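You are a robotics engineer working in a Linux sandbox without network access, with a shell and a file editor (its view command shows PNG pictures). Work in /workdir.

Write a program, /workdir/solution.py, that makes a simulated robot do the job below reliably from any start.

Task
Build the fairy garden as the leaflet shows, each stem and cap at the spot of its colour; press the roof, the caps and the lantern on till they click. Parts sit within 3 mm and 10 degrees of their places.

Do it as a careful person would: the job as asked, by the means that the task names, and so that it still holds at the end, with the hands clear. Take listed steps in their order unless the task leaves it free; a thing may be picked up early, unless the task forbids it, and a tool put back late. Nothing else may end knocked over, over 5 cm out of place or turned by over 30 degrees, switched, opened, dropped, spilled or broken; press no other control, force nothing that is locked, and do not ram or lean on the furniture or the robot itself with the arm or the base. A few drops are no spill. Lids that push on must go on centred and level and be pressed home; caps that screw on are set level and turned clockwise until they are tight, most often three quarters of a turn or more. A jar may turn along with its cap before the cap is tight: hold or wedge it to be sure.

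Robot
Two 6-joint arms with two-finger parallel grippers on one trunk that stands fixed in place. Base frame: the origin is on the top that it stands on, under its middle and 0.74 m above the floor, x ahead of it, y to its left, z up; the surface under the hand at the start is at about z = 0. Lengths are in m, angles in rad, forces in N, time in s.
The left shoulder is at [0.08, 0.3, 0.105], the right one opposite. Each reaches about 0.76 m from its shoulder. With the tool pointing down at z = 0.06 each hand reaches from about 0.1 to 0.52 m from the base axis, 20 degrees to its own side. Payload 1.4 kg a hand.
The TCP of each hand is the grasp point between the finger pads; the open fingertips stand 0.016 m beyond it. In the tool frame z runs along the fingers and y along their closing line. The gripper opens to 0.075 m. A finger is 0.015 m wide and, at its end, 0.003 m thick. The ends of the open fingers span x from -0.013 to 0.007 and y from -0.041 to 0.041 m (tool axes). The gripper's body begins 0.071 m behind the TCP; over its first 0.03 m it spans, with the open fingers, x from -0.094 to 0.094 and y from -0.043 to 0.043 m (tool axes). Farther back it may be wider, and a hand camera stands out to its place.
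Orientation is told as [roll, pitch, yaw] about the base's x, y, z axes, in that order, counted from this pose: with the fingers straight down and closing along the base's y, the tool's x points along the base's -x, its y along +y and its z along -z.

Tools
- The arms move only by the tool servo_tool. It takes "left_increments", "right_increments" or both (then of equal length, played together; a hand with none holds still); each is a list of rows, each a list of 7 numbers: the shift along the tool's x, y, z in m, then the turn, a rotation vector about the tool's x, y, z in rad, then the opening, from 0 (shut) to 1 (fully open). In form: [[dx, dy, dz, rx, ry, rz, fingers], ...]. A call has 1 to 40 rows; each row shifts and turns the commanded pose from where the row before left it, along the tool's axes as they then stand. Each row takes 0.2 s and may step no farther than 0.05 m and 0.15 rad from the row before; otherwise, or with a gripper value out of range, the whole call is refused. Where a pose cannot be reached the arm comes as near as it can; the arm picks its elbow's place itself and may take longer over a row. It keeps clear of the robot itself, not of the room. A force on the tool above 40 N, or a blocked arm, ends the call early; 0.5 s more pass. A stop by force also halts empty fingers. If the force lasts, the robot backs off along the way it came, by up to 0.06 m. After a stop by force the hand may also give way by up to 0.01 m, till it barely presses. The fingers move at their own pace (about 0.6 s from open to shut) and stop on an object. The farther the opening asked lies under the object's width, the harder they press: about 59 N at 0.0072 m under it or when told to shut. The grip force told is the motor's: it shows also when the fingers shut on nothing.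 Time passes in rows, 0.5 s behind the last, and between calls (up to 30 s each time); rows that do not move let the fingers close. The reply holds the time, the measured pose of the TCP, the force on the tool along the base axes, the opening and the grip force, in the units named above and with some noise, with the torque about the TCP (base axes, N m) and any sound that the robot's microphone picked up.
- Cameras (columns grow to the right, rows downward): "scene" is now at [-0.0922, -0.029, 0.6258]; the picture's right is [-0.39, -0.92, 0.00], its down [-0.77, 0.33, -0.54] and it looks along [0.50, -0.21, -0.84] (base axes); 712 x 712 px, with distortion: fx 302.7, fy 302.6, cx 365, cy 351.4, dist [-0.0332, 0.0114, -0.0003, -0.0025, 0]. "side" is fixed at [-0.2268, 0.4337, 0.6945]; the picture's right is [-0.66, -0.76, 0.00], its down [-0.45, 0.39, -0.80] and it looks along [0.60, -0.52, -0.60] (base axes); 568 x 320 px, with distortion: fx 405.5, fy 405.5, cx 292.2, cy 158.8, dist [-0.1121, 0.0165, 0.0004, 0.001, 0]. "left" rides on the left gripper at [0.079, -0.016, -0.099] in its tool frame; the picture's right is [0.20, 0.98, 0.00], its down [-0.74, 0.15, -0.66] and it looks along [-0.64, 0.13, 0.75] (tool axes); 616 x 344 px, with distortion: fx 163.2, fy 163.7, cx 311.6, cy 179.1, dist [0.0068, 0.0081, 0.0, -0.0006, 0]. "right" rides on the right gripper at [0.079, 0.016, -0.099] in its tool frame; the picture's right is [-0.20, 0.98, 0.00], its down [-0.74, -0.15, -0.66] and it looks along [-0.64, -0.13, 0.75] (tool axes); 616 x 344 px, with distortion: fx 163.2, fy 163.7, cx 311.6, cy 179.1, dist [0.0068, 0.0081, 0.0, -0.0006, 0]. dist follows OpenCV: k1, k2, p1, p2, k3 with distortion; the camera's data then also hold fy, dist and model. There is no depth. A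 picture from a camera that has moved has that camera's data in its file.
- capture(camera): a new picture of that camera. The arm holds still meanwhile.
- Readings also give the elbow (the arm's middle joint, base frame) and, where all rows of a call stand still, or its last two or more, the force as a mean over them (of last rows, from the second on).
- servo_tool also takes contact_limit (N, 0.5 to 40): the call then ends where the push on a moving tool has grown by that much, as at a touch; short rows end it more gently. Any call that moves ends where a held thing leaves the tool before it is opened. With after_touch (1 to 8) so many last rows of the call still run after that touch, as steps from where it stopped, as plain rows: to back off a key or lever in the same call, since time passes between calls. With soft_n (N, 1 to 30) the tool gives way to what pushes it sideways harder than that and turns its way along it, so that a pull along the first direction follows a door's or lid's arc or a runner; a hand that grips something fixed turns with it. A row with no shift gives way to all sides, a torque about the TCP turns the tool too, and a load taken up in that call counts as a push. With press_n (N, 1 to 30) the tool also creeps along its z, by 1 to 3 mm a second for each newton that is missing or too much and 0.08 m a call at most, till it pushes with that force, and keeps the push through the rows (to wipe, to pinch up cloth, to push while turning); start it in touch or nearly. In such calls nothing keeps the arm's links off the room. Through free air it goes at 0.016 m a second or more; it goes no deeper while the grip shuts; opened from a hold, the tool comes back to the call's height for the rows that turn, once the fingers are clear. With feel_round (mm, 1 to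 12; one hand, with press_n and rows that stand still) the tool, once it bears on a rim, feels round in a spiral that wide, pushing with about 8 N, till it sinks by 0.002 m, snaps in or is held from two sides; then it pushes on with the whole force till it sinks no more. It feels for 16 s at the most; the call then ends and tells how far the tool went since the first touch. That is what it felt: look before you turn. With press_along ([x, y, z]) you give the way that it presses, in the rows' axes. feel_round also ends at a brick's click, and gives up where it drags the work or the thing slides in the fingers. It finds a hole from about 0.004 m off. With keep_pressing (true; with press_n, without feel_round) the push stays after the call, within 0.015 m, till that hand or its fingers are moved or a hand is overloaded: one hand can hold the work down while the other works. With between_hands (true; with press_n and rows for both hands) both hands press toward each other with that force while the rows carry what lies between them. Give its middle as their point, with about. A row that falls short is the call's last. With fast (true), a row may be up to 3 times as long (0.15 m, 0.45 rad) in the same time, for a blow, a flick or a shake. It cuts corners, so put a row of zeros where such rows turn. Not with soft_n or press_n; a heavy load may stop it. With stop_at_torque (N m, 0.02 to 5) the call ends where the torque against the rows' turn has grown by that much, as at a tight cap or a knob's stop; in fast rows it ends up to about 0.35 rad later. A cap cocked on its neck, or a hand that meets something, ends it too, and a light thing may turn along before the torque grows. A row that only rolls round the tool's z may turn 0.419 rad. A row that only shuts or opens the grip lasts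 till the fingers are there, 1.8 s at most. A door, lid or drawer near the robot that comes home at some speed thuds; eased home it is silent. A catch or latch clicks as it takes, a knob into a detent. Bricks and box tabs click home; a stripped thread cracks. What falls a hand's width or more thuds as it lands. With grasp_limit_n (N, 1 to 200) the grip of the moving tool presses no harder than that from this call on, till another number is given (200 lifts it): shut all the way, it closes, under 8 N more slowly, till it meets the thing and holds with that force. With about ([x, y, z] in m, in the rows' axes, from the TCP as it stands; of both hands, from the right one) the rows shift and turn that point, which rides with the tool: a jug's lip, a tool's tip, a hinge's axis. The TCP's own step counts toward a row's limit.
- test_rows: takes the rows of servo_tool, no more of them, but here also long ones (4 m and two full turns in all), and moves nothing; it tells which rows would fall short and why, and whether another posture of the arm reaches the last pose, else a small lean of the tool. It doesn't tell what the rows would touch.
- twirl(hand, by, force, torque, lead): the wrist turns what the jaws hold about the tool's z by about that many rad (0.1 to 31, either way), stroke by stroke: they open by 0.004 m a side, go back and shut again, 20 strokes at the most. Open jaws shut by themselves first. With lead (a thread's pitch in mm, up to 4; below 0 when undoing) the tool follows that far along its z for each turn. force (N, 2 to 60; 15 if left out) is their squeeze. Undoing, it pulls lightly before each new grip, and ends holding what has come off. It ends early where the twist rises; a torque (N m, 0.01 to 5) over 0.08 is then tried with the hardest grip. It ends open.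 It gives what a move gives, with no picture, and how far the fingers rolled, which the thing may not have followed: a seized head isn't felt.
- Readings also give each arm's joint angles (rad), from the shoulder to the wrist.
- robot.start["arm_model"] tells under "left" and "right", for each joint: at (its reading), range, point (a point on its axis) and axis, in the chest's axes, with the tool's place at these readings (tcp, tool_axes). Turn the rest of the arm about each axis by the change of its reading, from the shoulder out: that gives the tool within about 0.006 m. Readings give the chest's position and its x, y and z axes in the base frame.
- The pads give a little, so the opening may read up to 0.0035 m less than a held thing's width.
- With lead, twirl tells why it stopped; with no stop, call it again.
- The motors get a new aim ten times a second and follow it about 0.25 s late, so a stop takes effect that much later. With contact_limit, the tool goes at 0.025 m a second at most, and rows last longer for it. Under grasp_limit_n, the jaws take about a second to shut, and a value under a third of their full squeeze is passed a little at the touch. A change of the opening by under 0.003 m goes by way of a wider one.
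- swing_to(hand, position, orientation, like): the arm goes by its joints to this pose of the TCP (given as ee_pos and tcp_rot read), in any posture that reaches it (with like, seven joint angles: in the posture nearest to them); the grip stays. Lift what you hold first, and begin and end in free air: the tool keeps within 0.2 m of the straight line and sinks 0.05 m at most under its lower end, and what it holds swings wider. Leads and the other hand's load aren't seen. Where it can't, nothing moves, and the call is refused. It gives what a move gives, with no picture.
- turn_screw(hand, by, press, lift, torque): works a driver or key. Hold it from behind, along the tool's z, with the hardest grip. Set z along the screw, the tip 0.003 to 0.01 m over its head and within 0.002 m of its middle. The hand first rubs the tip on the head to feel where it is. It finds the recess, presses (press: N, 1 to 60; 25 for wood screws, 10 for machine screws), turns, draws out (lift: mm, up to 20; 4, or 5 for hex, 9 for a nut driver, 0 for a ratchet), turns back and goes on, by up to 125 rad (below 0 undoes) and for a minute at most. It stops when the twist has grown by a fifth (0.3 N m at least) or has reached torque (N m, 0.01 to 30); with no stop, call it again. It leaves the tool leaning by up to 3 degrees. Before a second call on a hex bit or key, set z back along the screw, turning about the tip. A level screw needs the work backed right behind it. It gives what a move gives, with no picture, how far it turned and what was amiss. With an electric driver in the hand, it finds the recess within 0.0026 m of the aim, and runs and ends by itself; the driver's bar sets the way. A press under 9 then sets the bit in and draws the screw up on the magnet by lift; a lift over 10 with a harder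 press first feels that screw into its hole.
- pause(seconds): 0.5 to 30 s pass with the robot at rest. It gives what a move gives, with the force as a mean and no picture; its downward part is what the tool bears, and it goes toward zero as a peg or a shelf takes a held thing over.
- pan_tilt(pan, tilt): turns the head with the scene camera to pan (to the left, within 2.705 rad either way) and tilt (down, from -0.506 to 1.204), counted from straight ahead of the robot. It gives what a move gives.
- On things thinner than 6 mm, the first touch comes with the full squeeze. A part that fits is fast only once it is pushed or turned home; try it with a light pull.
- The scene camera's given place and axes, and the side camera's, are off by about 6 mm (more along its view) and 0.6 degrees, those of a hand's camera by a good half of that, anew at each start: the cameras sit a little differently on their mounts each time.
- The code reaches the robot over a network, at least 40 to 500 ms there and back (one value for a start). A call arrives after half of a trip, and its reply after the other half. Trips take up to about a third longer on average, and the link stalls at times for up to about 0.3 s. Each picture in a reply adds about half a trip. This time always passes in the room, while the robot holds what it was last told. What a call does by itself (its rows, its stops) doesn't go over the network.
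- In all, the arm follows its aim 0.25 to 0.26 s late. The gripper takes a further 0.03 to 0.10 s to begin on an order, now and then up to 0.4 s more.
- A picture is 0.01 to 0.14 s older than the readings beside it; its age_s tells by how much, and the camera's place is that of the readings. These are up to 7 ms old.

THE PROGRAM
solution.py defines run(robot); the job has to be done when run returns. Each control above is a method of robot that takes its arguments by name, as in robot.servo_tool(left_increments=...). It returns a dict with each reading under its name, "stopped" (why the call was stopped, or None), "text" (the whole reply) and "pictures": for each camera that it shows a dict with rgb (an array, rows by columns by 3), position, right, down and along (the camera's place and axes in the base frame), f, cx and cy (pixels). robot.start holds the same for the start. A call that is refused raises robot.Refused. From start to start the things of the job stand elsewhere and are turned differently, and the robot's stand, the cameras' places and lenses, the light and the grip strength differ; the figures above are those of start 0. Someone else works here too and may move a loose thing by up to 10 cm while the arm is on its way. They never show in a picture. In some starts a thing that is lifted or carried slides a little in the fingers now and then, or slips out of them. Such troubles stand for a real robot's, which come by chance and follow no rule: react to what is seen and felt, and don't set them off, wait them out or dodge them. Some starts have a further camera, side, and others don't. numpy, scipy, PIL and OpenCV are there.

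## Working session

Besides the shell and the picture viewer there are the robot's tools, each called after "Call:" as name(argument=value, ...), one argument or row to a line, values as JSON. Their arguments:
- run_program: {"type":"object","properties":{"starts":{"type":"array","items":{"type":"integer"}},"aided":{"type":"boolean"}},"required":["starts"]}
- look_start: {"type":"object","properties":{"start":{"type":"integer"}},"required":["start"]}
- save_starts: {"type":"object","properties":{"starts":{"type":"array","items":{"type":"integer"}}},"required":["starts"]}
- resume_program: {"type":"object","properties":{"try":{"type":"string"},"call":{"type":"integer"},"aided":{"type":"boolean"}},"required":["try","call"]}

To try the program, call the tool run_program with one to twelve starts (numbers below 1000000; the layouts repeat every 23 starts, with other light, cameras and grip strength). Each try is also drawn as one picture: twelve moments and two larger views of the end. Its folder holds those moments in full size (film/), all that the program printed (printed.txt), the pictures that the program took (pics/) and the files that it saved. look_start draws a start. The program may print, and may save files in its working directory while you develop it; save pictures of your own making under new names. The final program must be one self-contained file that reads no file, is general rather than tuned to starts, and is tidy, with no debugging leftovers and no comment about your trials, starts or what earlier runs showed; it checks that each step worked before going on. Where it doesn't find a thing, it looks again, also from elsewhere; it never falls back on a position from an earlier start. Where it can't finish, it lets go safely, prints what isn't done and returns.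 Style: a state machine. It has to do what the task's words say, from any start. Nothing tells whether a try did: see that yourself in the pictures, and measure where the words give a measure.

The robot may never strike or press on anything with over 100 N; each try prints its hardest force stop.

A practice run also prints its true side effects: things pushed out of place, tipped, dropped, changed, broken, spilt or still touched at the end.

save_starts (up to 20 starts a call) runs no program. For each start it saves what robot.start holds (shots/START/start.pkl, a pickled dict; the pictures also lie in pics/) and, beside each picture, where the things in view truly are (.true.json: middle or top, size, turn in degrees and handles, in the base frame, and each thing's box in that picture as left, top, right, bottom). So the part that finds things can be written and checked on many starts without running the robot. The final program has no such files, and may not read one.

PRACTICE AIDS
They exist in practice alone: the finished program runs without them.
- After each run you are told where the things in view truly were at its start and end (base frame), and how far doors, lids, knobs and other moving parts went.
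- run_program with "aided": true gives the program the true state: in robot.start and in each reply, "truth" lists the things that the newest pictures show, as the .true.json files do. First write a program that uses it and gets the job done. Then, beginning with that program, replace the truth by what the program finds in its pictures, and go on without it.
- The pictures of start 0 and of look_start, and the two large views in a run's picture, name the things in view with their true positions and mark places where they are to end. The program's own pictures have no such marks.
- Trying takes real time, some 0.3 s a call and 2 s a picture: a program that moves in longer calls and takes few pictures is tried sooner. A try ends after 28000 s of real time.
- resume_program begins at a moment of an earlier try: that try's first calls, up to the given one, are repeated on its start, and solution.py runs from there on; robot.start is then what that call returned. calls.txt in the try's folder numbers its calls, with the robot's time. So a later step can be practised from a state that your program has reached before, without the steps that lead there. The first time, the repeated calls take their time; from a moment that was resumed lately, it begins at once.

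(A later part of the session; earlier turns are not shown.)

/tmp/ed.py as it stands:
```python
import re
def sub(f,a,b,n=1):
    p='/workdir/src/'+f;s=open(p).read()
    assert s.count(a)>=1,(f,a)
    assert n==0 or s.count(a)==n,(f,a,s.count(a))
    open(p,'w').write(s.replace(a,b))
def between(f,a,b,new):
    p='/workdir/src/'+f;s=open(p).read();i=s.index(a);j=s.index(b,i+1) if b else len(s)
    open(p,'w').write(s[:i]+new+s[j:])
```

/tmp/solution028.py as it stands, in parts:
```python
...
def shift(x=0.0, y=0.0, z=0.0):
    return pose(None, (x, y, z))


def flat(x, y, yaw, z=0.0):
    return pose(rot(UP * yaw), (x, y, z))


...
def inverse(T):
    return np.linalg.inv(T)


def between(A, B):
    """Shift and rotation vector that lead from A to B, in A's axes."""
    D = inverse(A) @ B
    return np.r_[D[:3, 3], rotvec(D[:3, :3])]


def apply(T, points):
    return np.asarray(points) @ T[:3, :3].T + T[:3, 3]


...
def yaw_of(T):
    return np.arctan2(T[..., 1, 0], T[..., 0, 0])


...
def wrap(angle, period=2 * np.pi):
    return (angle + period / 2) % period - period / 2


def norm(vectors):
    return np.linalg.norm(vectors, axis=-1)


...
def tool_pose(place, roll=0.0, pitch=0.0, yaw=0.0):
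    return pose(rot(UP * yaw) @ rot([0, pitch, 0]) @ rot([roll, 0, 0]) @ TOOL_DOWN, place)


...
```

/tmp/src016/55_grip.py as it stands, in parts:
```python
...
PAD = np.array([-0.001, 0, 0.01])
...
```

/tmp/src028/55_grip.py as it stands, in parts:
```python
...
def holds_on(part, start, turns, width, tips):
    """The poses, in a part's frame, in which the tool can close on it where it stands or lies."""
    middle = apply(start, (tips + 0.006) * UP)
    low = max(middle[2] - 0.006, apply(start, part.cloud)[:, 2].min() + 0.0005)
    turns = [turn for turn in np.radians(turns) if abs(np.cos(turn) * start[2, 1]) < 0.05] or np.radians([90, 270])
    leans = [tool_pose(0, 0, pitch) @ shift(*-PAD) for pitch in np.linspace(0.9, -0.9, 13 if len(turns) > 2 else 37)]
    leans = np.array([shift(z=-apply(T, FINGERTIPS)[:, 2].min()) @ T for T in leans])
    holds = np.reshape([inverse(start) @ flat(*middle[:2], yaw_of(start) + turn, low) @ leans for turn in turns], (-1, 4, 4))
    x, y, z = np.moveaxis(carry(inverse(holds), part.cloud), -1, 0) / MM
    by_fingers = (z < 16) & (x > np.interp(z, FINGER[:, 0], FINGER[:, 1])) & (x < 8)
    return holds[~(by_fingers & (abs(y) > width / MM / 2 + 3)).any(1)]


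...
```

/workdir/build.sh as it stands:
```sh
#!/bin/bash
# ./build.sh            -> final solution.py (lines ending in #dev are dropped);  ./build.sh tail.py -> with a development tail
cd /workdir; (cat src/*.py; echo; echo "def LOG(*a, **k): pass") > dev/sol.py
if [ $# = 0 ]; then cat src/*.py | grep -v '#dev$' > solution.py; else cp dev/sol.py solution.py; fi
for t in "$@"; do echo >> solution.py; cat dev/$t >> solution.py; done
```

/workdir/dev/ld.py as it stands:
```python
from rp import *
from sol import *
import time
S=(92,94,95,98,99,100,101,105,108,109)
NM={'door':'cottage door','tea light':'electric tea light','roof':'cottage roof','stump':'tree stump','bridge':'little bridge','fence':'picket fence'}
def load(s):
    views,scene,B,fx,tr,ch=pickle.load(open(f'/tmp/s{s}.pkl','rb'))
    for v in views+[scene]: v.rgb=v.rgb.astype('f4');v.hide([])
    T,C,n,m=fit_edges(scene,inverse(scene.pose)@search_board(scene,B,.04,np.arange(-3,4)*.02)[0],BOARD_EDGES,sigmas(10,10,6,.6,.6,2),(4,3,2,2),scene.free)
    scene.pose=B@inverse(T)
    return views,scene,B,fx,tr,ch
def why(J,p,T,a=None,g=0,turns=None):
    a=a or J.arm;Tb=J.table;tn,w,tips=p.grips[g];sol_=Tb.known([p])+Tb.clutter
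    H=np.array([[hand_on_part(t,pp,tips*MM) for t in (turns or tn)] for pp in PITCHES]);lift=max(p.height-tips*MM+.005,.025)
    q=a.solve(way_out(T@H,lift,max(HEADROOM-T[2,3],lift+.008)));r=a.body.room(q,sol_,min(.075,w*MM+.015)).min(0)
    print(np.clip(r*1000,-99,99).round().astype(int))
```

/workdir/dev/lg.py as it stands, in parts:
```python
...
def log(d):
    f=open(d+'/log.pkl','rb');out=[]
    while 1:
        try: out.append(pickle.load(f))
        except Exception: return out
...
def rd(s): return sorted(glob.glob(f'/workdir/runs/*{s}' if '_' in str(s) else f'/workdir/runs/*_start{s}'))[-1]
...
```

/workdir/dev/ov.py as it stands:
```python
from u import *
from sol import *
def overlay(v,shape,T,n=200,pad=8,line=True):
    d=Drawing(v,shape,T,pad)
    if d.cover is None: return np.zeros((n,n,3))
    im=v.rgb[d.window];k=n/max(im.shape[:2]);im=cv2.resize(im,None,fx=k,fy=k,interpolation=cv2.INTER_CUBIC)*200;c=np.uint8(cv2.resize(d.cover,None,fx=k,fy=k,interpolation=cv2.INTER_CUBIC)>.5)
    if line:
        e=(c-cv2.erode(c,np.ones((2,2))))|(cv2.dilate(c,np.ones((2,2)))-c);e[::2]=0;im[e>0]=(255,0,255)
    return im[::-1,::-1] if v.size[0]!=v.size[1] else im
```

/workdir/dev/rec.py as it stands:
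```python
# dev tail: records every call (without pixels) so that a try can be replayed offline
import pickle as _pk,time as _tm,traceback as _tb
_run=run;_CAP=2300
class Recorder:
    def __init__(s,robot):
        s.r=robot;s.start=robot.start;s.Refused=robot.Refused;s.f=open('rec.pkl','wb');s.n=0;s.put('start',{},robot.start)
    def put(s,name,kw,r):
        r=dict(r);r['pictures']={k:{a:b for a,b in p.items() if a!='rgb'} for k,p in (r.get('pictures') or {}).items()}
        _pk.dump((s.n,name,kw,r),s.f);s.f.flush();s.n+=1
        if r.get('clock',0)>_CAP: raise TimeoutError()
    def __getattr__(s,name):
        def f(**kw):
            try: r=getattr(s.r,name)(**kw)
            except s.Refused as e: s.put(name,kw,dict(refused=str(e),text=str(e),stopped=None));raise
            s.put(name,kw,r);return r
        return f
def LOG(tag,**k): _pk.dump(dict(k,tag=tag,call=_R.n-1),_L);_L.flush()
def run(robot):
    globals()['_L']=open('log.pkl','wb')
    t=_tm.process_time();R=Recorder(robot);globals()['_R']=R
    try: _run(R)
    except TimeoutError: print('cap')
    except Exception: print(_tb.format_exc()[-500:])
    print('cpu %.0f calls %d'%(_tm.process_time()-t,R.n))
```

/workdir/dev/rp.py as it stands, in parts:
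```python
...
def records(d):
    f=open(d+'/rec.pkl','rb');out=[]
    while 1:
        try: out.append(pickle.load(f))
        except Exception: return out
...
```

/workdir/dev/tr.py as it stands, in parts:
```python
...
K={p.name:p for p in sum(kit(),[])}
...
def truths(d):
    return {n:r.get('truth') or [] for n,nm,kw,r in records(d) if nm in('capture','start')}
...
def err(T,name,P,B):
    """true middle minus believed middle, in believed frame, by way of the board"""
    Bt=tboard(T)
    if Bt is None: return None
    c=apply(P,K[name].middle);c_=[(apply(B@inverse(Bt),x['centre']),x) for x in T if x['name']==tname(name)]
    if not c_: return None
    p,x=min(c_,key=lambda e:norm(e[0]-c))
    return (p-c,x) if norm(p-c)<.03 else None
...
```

View /workdir/dev/a.png

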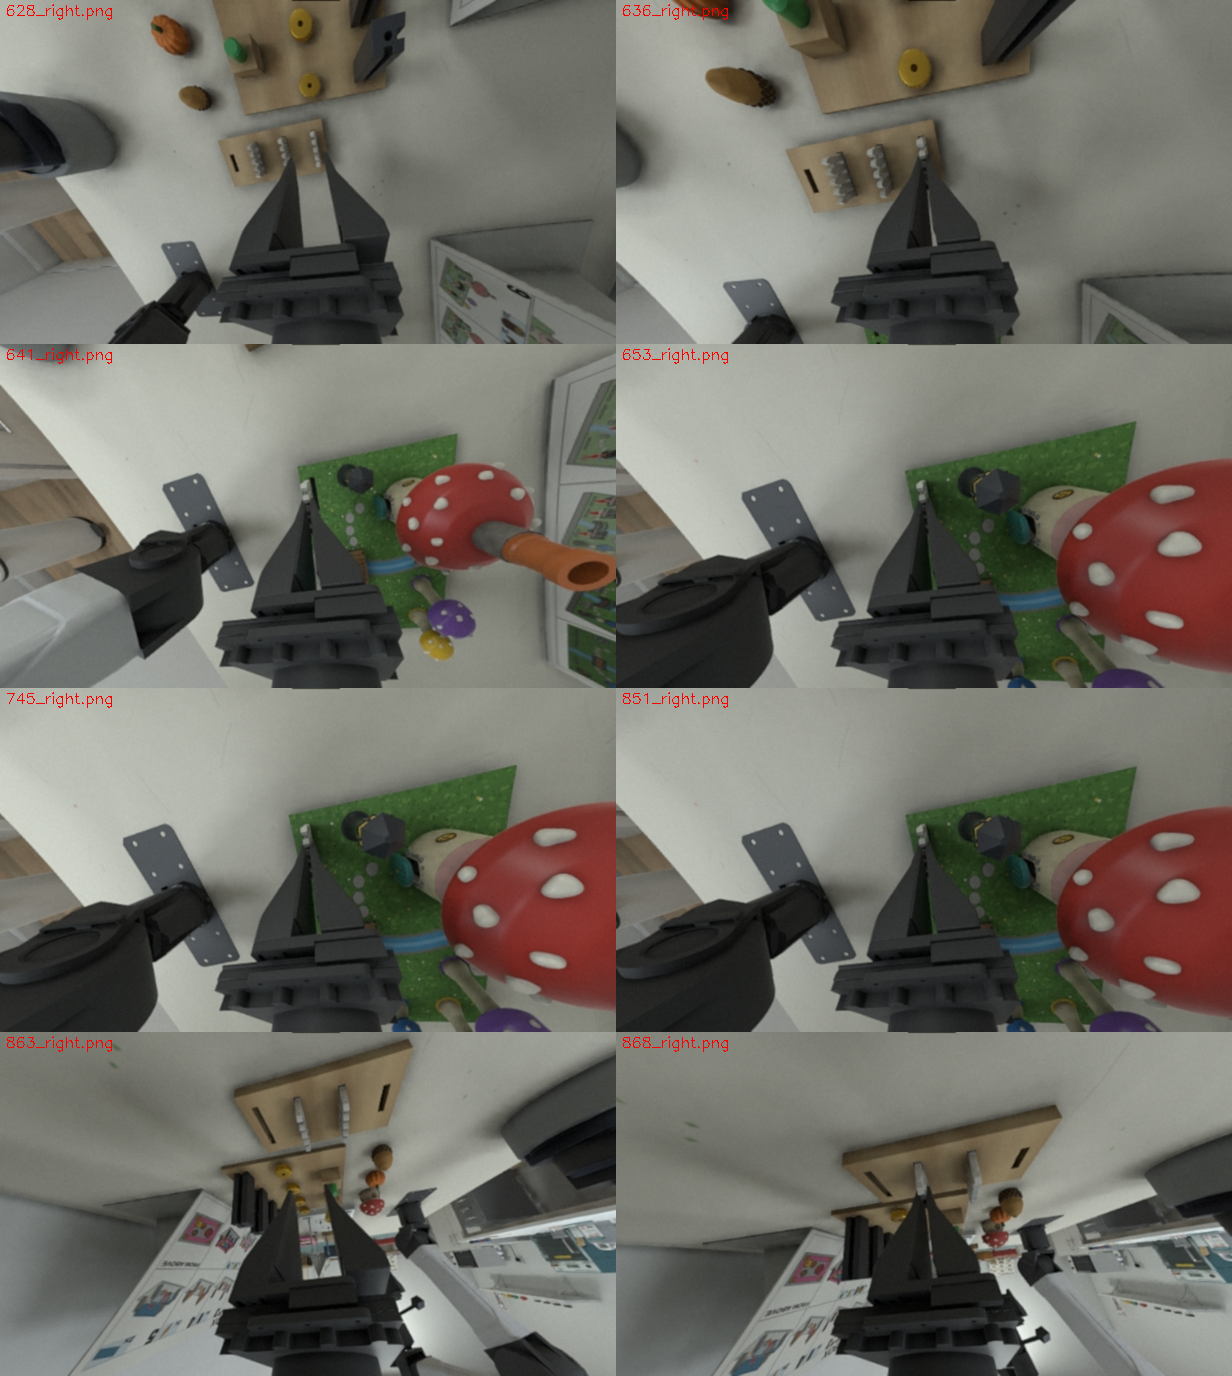

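```bash
cd /workdir/dev && export OMP_NUM_THREADS=1 OPENBLAS_NUM_THREADS=1 && cat tr.py; cat > t84.py <<'E'
from lg import *
def go(s,a,b,nm):
    d=rd(s);L=[e for e in log(d) if a<=e['call']<=b];R={n:r for n,_,_,r in records(d) if a<=n<=b}
    for e in L:
        if e['tag']=='grip': print('grip',e['call'],e['name'],np.arcsin(e['hold'][2,0]).round(2))
        if e['tag']=='probe': pr=e
        if e['tag']=='touch':
            T=R[e['call']].get('truth') or []
            B=[t for t in T if t['name']=='garden base'];
            if not B: continue
            B=flat(*B[0]['centre'][:2],np.radians(B[0]['yaw']));P=pr['part']
            F=min((t for t in T if t['name']==nm),key=lambda t:norm(apply(inverse(B),t['centre'])-P[:3,3]),default=None)
            if F is None: continue
            c=apply(inverse(B),F['centre'])-(P[:3,3]-pr['at'])
            print(e['call'],'est',(e['at']*1e3).round(1),'yaw %.1f'%np.degrees(wrap(yaw_of(P),np.pi)),'tilt',np.degrees(P[:2,2]).round(1),'| true',(c*1e3).round(1),'yaw %.0f'%np.degrees(wrap(np.radians(F['yaw'])-yaw_of(B),np.pi)),'tilt',F['tilt'],F['foot_top_z'])
go('024_start194',575,760,'picket fence');go('024_start194',834,921,'picket fence');go('022_start173',92,220,'cottage door')
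E
python3 t84.py
```

```text
# believed vs true poses
from lg import *
K={p.name:p for p in sum(kit(),[])}
def tname(n): return NM.get(n,'toadstool cap' if 'cap' in n else n)
def truths(d):
    return {n:r.get('truth') or [] for n,nm,kw,r in records(d) if nm in('capture','start')}
def tboard(T):
    b=[x for x in T if x['name']=='garden base']
    return flat(*b[0]['centre'][:2],np.radians(b[0]['yaw'])) if b else None
def err(T,name,P,B):
    """true middle minus believed middle, in believed frame, by way of the board"""
    Bt=tboard(T)
    if Bt is None: return None
    c=apply(P,K[name].middle);c_=[(apply(B@inverse(Bt),x['centre']),x) for x in T if x['name']==tname(name)]
    if not c_: return None
    p,x=min(c_,key=lambda e:norm(e[0]-c))
    return (p-c,x) if norm(p-c)<.03 else None
def detail(s,name,a=0,b=1e9):
    d=rd(s);TR=truths(d);B=None;nm=None;L=log(d)
    B=[e for e in L if e['tag']=='sight'][0]['old']
    for e in L:
        t=e['tag']
        if t=='state': nm=e['name']
        if t=='sight' and e['board'] is not None: B=e['board']
        if nm!=name or not a<=e['call']<=b: continue
        if t in('measure','above','verify'):
            r=err(TR.get(e['call'],[]),name,e['T'],B);R=(e['T']@e.get('pinch',np.eye(4)))[:3,:3]
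            print(e['call'],t,r and ((r[0]@R*1000).round(1),'tilt',r[1]['tilt']))
        if t=='probe': print(e['call'],'   probe',(e['at']*1000).round(1),e['force'],np.degrees(rotvec(e['part'][:3,:3]@flat(0,0,-yaw_of(e['part']))[:3,:3])).round(1))
if __name__=='__main__': detail(sys.argv[1],sys.argv[2],*map(int,sys.argv[3:]))
grip 575 fence 0.45
595 est [-3.8  0.1  6.1] yaw -0.3 tilt [4.7 2.2] | true [-3.4  0.  21. ] yaw 0 tilt 5 [0.016, 0.051]
605 est [0.2 0.1 2.3] yaw 0.0 tilt [5.1 2.9] | true [ 0.6  0.1 17. ] yaw 0 tilt 6 [0.013, 0.048]
620 est [3.8 3.4 8.8] yaw -0.1 tilt [4.  2.5] | true [ 3.5  3.2 24. ] yaw 0 tilt 5 [0.02, 0.054]
631 est [-4.7  0.1  5.5] yaw -0.1 tilt [8.  3.6] | true [-4.4 -0.  20. ] yaw 0 tilt 9 [0.014, 0.052]
641 est [-0.1 -0.1  6.1] yaw -0.0 tilt [2.8 1.8] | true [-0.4  0.1 21. ] yaw 0 tilt 3 [0.017, 0.05]
649 est [ 0.1 -0.   5.6] yaw 0.5 tilt [2.6 1.2] | true [-0.4  0.1 20. ] yaw 0 tilt 3 [0.017, 0.05]
655 est [0.4 0.  5. ] yaw -0.1 tilt [4.1 2.3] | true [-0.4  0.1 20. ] yaw 0 tilt 5 [0.016, 0.05]
662 est [0.2 0.2 2.7] yaw 0.3 tilt [5.8 2.8] | true [ 0.6  0.1 17. ] yaw 0 tilt 6 [0.013, 0.048]
675 est [0.5 0.1 5.6] yaw 0.0 tilt [2.8 1.8] | true [-0.4  0.1 20. ] yaw 0 tilt 3 [0.017, 0.05]
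680 est [-0.2  0.3  5.4] yaw 0.5 tilt [4.6 2.9] | true [-0.4  0.1 20. ] yaw 0 tilt 6 [0.016, 0.05]
692 est [0.2 1.  2.5] yaw 0.1 tilt [5.4 3. ] | true [ 0.6  1.1 17. ] yaw 0 tilt 6 [0.013, 0.048]
709 est [0.5 2.4 9. ] yaw 0.6 tilt [3.4 2.3] | true [-0.5  2.1 24. ] yaw 0 tilt 4 [0.02, 0.054]
721 est [-6.3 -0.2  5.2] yaw -0.5 tilt [7.4 3.1] | true [-6.4 -0.1 20. ] yaw -1 tilt 8 [0.015, 0.052]
729 est [-0.2  1.1  5.9] yaw 0.4 tilt [3.1 1.5] | true [-0.4  0.1 21. ] yaw 0 tilt 4 [0.017, 0.05]
736 est [0.4 0.8 2.4] yaw 0.0 tilt [5.7 3.3] | true [ 0.6  1.1 17. ] yaw 0 tilt 7 [0.013, 0.048]
749 est [2.8 3.3 8.5] yaw -0.0 tilt [3.2 1.5] | true [ 2.5  3.2 24. ] yaw 0 tilt 4 [0.02, 0.054]
758 est [-6.1  0.4  4.9] yaw -0.8 tilt [9.1 4.3] | true [-4.4  1.  20. ] yaw -1 tilt 10 [0.014, 0.052]
grip 834 fence 0.45
853 est [-2.3  0.2  5.7] yaw -0.1 tilt [5.  2.3] | true [-2.4  0.  21. ] yaw 0 tilt 6 [0.016, 0.051]
862 est [0.2 0.3 5.4] yaw 0.3 tilt [3.5 1.7] | true [-0.4  0.1 20. ] yaw 0 tilt 4 [0.016, 0.05]
870 est [0.3 1.1 5.2] yaw 0.2 tilt [3.5 1.9] | true [ 0.6  0.1 20. ] yaw 0 tilt 4 [0.016, 0.05]
878 est [0.4 0.  2.6] yaw 0.1 tilt [5.8 3. ] | true [ 0.6  0.1 17. ] yaw 0 tilt 7 [0.013, 0.048]
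891 est [0.3 0.1 2.4] yaw 0.3 tilt [5.3 2.2] | true [ 0.6  0.1 17. ] yaw 0 tilt 6 [0.013, 0.048]
grip 92 door 0.35
114 est [-2.2 -0.1  5.9] yaw 0.1 tilt [0.3 1.9] | true [-8.2 -0.5 26. ] yaw 0 tilt 1 [0.02, 0.059]
126 est [-2.7 -0.1  5.8] yaw 0.0 tilt [0.7 0.6] | true [-8.2 -0.5 26. ] yaw 0 tilt 1 [0.02, 0.059]
137 est [-1.2  1.2  6. ] yaw -0.0 tilt [0.2 0.2] | true [-7.3  0.6 26. ] yaw 0 tilt 0 [0.02, 0.059]
145 est [-1.  -0.3  5.9] yaw -0.4 tilt [0.  0.9] | true [-7.2 -0.3 26. ] yaw 0 tilt 1 [0.02, 0.059]
151 est [-1.3  0.2  5.8] yaw 0.1 tilt [0. 1.] | true [-7.2 -0.3 26. ] yaw 0 tilt 1 [0.02, 0.059]
157 est [-0.6 -0.   6. ] yaw 0.1 tilt [-0.1  1.1] | true [-6.2 -0.2 26. ] yaw 0 tilt 1 [0.02, 0.059]
165 est [-1.   0.1  5.5] yaw 0.1 tilt [0.  1.4] | true [-7.2 -0.3 26. ] yaw 0 tilt 1 [0.02, 0.059]
175 est [0.9 0.9 6. ] yaw 0.3 tilt [-0.4  1.2] | true [-5.4  1.  27. ] yaw 0 tilt 1 [0.02, 0.059]
184 est [-1.1 -0.2  5.9] yaw 0.1 tilt [0.2 0.1] | true [-7.2 -0.3 26. ] yaw 0 tilt 1 [0.02, 0.059]
195 est [-0.1 -0.3  5.9] yaw 0.5 tilt [-0.  -0.1] | true [-5.1 -1.  26. ] yaw 1 tilt 0 [0.02, 0.059]
206 est [-1.4 -0.2  5.9] yaw 0.4 tilt [0.4 0.5] | true [-6.  -1.2 26. ] yaw 1 tilt 1 [0.02, 0.059]
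213 est [-1.2 -0.1  5.8] yaw 0.4 tilt [0.3 0.7] | true [-6.2 -0.2 26. ] yaw 0 tilt 1 [0.02, 0.059]
220 est [-0.2 -0.4  6. ] yaw -0.1 tilt [0. 1.] | true [-5.1 -1.  26. ] yaw 0 tilt 1 [0.02, 0.059]
```

```bash
cd /workdir/dev && export OMP_NUM_THREADS=1 OPENBLAS_NUM_THREADS=1 && cat > t85.py <<'E'
from tr import *
import collections
G=collections.defaultdict(list)
for d in sorted(sum([glob.glob(f'../runs/{b}_*') for b in ('018','019','021','022','023','024')],[])):
    TR=truths(d);B=None;cur=None
    for e in log(d):
        t=e['tag']
        if t=='state': st=e['state']
        if t=='sight' and e['board'] is not None: B=e['board']
        if t=='grip': cur=dict(name=e['name'],p=np.arcsin(e['hold'][2,0]),thin=abs(e['hold'][1,1])>.7,hold=e['hold'],n=0,d=d[8:],call=e['call'])
        if t=='probe': cur['n']+=1
        if t=='measure' and st=='align' and 'e' not in cur and K[cur['name']].flat_sided:
            r=err(TR.get(e['call'],[]),cur['name'],e['T'],B)
            if r:
                R=(e['T']@e['pinch'])[:3,:3];cur['e']=r[0]@R*1000;cur['m']=between(e['tool']@inverse(cur['hold'])@e['pinch'],e['T']@e['pinch'])[:3]*1000
                G[cur['name'],cur['thin'],round(cur['p']/.15)*.15].append(cur)
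for k in sorted(G):
    A=np.array([np.r_[c['e'],c['m'][[0,2]],c['e'][0]+c['m'][0],c['n']] for c in G[k]]);print(k[0],'thin' if k[1] else 'wide','%.2f'%k[2],len(A),'err xyz, meas xz, truex, n',A.mean(0).round(1),A.std(0).round(1),[(c['d'],c['call']) for c in G[k] if abs(c['e'][0])>3])
E
python3 t85.py
```

```text
bridge thin -0.60 2 err xyz, meas xz, truex, n [-2.5  0.4  2.5  0.5 -1.4 -2.   4.5] [1.  0.2 0.4 0.1 1.7 0.9 0.5] [('021_start154', 653)]
bridge thin -0.45 13 err xyz, meas xz, truex, n [-2.3  0.5  2.6  2.  -1.  -0.3  3.2] [0.8 0.5 0.5 0.8 0.8 1.1 1.5] [('018_start136', 521), ('021_start159', 711)]
bridge thin -0.15 1 err xyz, meas xz, truex, n [-0.8  0.4  2.4  1.9 -0.1  1.1  1. ] [0. 0. 0. 0. 0. 0. 0.] []
bridge thin 0.00 1 err xyz, meas xz, truex, n [-1.2  0.1  2.3  0.9 -0.2 -0.3  3. ] [0. 0. 0. 0. 0. 0. 0.] []
bridge thin 0.15 51 err xyz, meas xz, truex, n [-0.3  0.2  2.4  0.6 -1.3  0.3  2.5] [0.5 0.5 0.5 0.9 0.8 1.  1.6] []
bridge thin 0.30 1 err xyz, meas xz, truex, n [-0.9 -0.1  3.4  1.1 -1.   0.1  4. ] [0. 0. 0. 0. 0. 0. 0.] []
door wide -0.90 1 err xyz, meas xz, truex, n [-4.3  0.9  1.   1.1 -0.2 -3.1  8. ] [0. 0. 0. 0. 0. 0. 0.] [('021_start160', 94)]
door wide -0.30 2 err xyz, meas xz, truex, n [-1.3  0.2  2.9  0.5 -0.7 -0.8  4.5] [0.  0.2 0.5 1.  0.6 1.  1.5] []
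door wide -0.15 11 err xyz, meas xz, truex, n [-1.  -0.2  2.7  0.9 -0.7 -0.1  3.3] [0.3 0.4 0.3 1.  0.8 0.9 1.1] []
door wide 0.00 44 err xyz, meas xz, truex, n [-0.8  0.   2.6  0.2 -0.8 -0.7  2.5] [0.7 0.4 0.5 0.9 0.9 1.2 1.3] []
door thin -0.30 1 err xyz, meas xz, truex, n [-1.5 -0.4  1.7  4.4 -1.   2.8  1. ] [0. 0. 0. 0. 0. 0. 0.] []
door thin 0.00 8 err xyz, meas xz, truex, n [-0.9  0.4  1.4  2.4  0.   1.5  5.8] [0.7 0.4 0.9 0.9 0.9 0.9 3.5] []
door thin 0.30 1 err xyz, meas xz, truex, n [-5.6 -0.8  1.8  1.4  0.5 -4.2 24. ] [0. 0. 0. 0. 0. 0. 0.] [('022_start173', 92)]
fence wide -0.60 1 err xyz, meas xz, truex, n [-0.7  0.1  1.9  2.6  2.3  1.8  7. ] [0. 0. 0. 0. 0. 0. 0.] []
fence wide -0.45 1 err xyz, meas xz, truex, n [-1.   0.3  2.7  3.4 -1.9  2.4  2. ] [0. 0. 0. 0. 0. 0. 0.] []
fence wide 0.00 1 err xyz, meas xz, truex, n [-0.9  0.3  2.3  4.7  0.9  3.7  8. ] [0. 0. 0. 0. 0. 0. 0.] []
fence wide 0.15 1 err xyz, meas xz, truex, n [-0.7  0.1  2.1  3.5  1.3  2.8 23. ] [0. 0. 0. 0. 0. 0. 0.] []
fence thin -0.60 2 err xyz, meas xz, truex, n [-1.4  0.3  2.6  2.4 -0.5  1.   1.5] [0.3 0.8 0.1 1.5 1.  1.2 0.5] []
fence thin -0.45 50 err xyz, meas xz, truex, n [-0.6 -0.   2.6  1.1 -0.4  0.5  3. ] [0.9 0.6 0.6 1.  0.8 1.3 4.2] []
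fence thin -0.30 75 err xyz, meas xz, truex, n [-0.4  0.   2.3  1.4 -0.2  1.   2.4] [1.  0.5 0.9 1.1 0.9 1.4 1.3] []
fence thin -0.15 24 err xyz, meas xz, truex, n [-0.8  0.1  2.7  1.5 -0.2  0.7  2.4] [0.7 0.6 0.9 0.9 1.  1.3 0.8] []
fence thin 0.00 33 err xyz, meas xz, truex, n [-0.3  0.   3.   1.4  0.   1.1  3.1] [0.7 0.4 0.9 0.8 0.9 1.1 1.9] []
fence thin 0.15 8 err xyz, meas xz, truex, n [-0.5 -0.3  3.5  1.1 -0.   0.6  5.5] [0.6 0.5 0.3 0.9 1.1 1.1 3.6] []
fence thin 0.30 1 err xyz, meas xz, truex, n [-0.4  0.9  2.4 -1.3 -0.3 -1.7  2. ] [0. 0. 0. 0. 0. 0. 0.] []
fence thin 0.45 3 err xyz, meas xz, truex, n [-0.4 -0.1  2.5  1.2 -0.5  0.8 16.7] [ 0.2  0.3  1.6  0.3  0.8  0.5 10.9] []
```

```bash
cd /tmp && cat > e1.py <<'E'
from ed import *
sub('55_grip.py','''    """The poses, in a part's frame, in which the tool can close on it where it stands or lies."""
''','''    """The poses, in a part's frame, in which the tool can close on it where it stands or lies.

    Fingers that point ahead reach a little past its middle, so that they don't squeeze it out in front of them.
    """
''')
sub('55_grip.py','''    leans = [tool_pose(0, 0, pitch) @ shift(*-PAD) for pitch in np.linspace(0.9, -0.9, 13 if len(turns) > 2 else 37)]
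''','''    leans = [tool_pose((0.004 * max(-pitch - 0.2, 0), 0, 0), 0, pitch) @ shift(*-PAD)
             for pitch in np.linspace(0.9, -0.9, 13 if len(turns) > 2 else 37)]
''')
E
python3 e1.py; cd /workdir && grep -n "pinch" src/*.py | cut -c1-170; ./build.sh rec.py && cd dev && export OMP_NUM_THREADS=1 OPENBLAS_NUM_THREADS=1 && (python3 bench.py "range(12)" "[0]" > /tmp/b1.txt & python3 bench.py "range(12,23)" "[0]" > /tmp/b2.txt; wait; cat /tmp/b1.txt /tmp/b2.txt | cut -c1-330)
```

```text
src/55_grip.py:37:def pinch_of(hold):
src/55_grip.py:85:        self.arm, self.onset, self.hold, self.pinch, self.roll = pick.arm, onset, hold, pinch_of(hold), roll
src/55_grip.py:102:        pinches = np.reshape([pinch_of(hold) for hold in holds], (-1, 4, 4)) if slant else np.eye(4)
src/55_grip.py:103:        onsets = pinches @ pose(rot([slant, 0, 0])) @ inverse(pinches) @ holds
src/70_job.py:183:        T, quality = fit_shape([view], part.shape, tool @ self.held, spread_about(self.grip.pinch, spread), slacks,
src/70_job.py:185:        LOG("measure", name=part.name, quality=quality / part.usual_fit, old=tool @ self.held, T=T, tool=tool, pinch=self.grip.pinch, loose=len(slacks) 
src/70_job.py:196:        slide = between(near @ self.grip.pinch, far @ self.grip.pinch)
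src/70_job.py:209:        LOG("verify", name=part.name, quality=quality / part.usual_fit, T=T, old=seat, clicked=self.arm.clicked, worth=self.table.worth(view, part, seat
src/70_job.py:445:        tool, pinch = view.pose @ arm.hand, part.pose @ grip.pinch
src/70_job.py:446:        squared = between(pinch, tool @ inverse(grip.hold) @ grip.pinch) * [0, 1, 0, 1, 0, part.flat_sided or part.period == 60]
src/70_job.py:447:        self.held = inverse(tool) @ pinch @ step(squared) @ inverse(grip.pinch)
src/70_job.py:496:            LOG("probe", name=part.name, sunk=sunk, n=self.mouth.misses, landing=landing, at=self.offset(), force=arm.force, aim=self.mouth.aim, part=in
0/0 cpu 6  [roof r-10 p-0.60] [short stem r-8 p-0.60] [blue cap r-11 p-0.60] LEFT []
1/0 cpu 6  [short stem r-12 p-0.60] [blue cap r-17 p-0.75] LEFT []
2/0 cpu 5  [roof r-8 p-0.60] [lamp post r-10 p-0.60] [blue cap r-13 p-0.75] [stump r-14 p-0.75] LEFT []
3/0 cpu 7  [door l-12 p-0.05] [tea light l-6 p-0.15] [lower storey l-6 p-0.15] [upper storey l-6 p-0.15] [roof l-8 p-0.45] [chimney pot l-9 p-0.30] [bridge r-11 p-0.05 STOP] [fence l-9 p0.00] [fence l-6 p-0.05] [fence r-16 p-0.55] LEFT []
4/0 cpu 6  [blue cap r-11 p-0.60] [stump r-9 p-0.60] LEFT []
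5/0 cpu 6  [roof r-12 p-0.75] LEFT []
6/0 cpu 7  [door l-12 p-0.05] [tea light l-6 p-0.15] [lower storey l-6 p-0.15] [upper storey l-6 p-0.15] [roof l-7 p-0.30] [chimney pot l-9 p-0.30] [short stem r-15 p-0.75] [bridge r-7 p-0.05 STOP] [fence l-9 p0.00] [fence l-8 p0.10] [fence l-14 p0.10] LEFT []
7/0 cpu 6  LEFT []
8/0 cpu 7  [yellow cap l-17 p0.15 STOP] LEFT []
9/0 cpu 6  [tea light r-16 p0.45] [lamp post r-8 p-0.60] [blue cap r-13 p-0.75] [stump r-10 p-0.75] LEFT []
10/0 cpu 6  [stump r-12 p-0.60] LEFT []
11/0 cpu 6  [stump r-10 p-0.60] LEFT []
12/0 cpu 5  [roof r-9 p-0.60] [short stem r-11 p-0.60] [stump r-11 p-0.60] LEFT []
13/0 cpu 5  [roof r-8 p-0.60] [lantern r-12 p-0.60] [blue cap r-12 p-0.75] [stump r-9 p-0.60] LEFT []
14/0 cpu 5  [roof r-8 p-0.60] [blue cap r-13 p-0.75] [stump r-8 p-0.60] LEFT []
15/0 cpu 6  [lantern r-14 p-0.60] [blue cap r-11 p-0.60] [stump r-11 p-0.60] LEFT []
16/0 cpu 6  [short stem r-10 p-0.60] [stump r-11 p-0.60] [bridge r-11 p-0.55] LEFT []
17/0 cpu 6  [blue cap r-12 p-0.75] [stump r-10 p-0.60] LEFT []
18/0 cpu 9  [roof r-9 p-0.60] [lantern r-11 p-0.60] [blue cap r-11 p-0.60] [stump r-14 p-0.75 STOP] [bridge r-7 p-0.05 STOP] LEFT []
19/0 cpu 6  [blue cap r-11 p-0.60] [stump r-10 p-0.60] LEFT []
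20/0 cpu 6  [blue cap r-11 p-0.60] LEFT []
21/0 cpu 6  [roof r-11 p-0.75] [short stem r-13 p-0.75] [bridge r-13 p-0.55] LEFT []
22/0 cpu 6  [roof r-8 p-0.60] [blue cap r-12 p-0.60] [stump r-17 p-0.75] LEFT []
```

```bash
cd /workdir && (cat /tmp/src028/*.py; echo; echo "def LOG(*a, **k): pass") > dev/sol.py && cd dev && export OMP_NUM_THREADS=1 OPENBLAS_NUM_THREADS=1 && python3 bench.py "[1,6,8,9,18,22]" "[0]" | cut -c1-330; cd .. && ./build.sh rec.py
```

```text
1/0 cpu 6  [short stem r-11 p-0.60] [blue cap r-16 p-0.75] LEFT []
6/0 cpu 7  [door l-12 p-0.05] [tea light l-6 p-0.15] [lower storey l-6 p-0.15] [upper storey l-6 p-0.15] [roof l-7 p-0.30] [chimney pot l-9 p-0.45] [short stem r-15 p-0.75] [bridge r-7 p-0.05 STOP] [fence l-9 p0.00] [fence l-8 p0.10] [fence l-14 p0.10] LEFT []
8/0 cpu 7  [yellow cap l-17 p0.15 STOP] LEFT []
9/0 cpu 6  [tea light r-16 p0.45] [lamp post r-8 p-0.60] [blue cap r-13 p-0.75] [stump r-10 p-0.75] LEFT []
18/0 cpu 7  [roof r-9 p-0.60] [lantern r-11 p-0.60] [blue cap r-10 p-0.60] [stump r-13 p-0.75] [bridge r-7 p-0.05 STOP] LEFT []
22/0 cpu 6  [roof r-8 p-0.60] [blue cap r-12 p-0.60] [stump r-17 p-0.75] LEFT []
```

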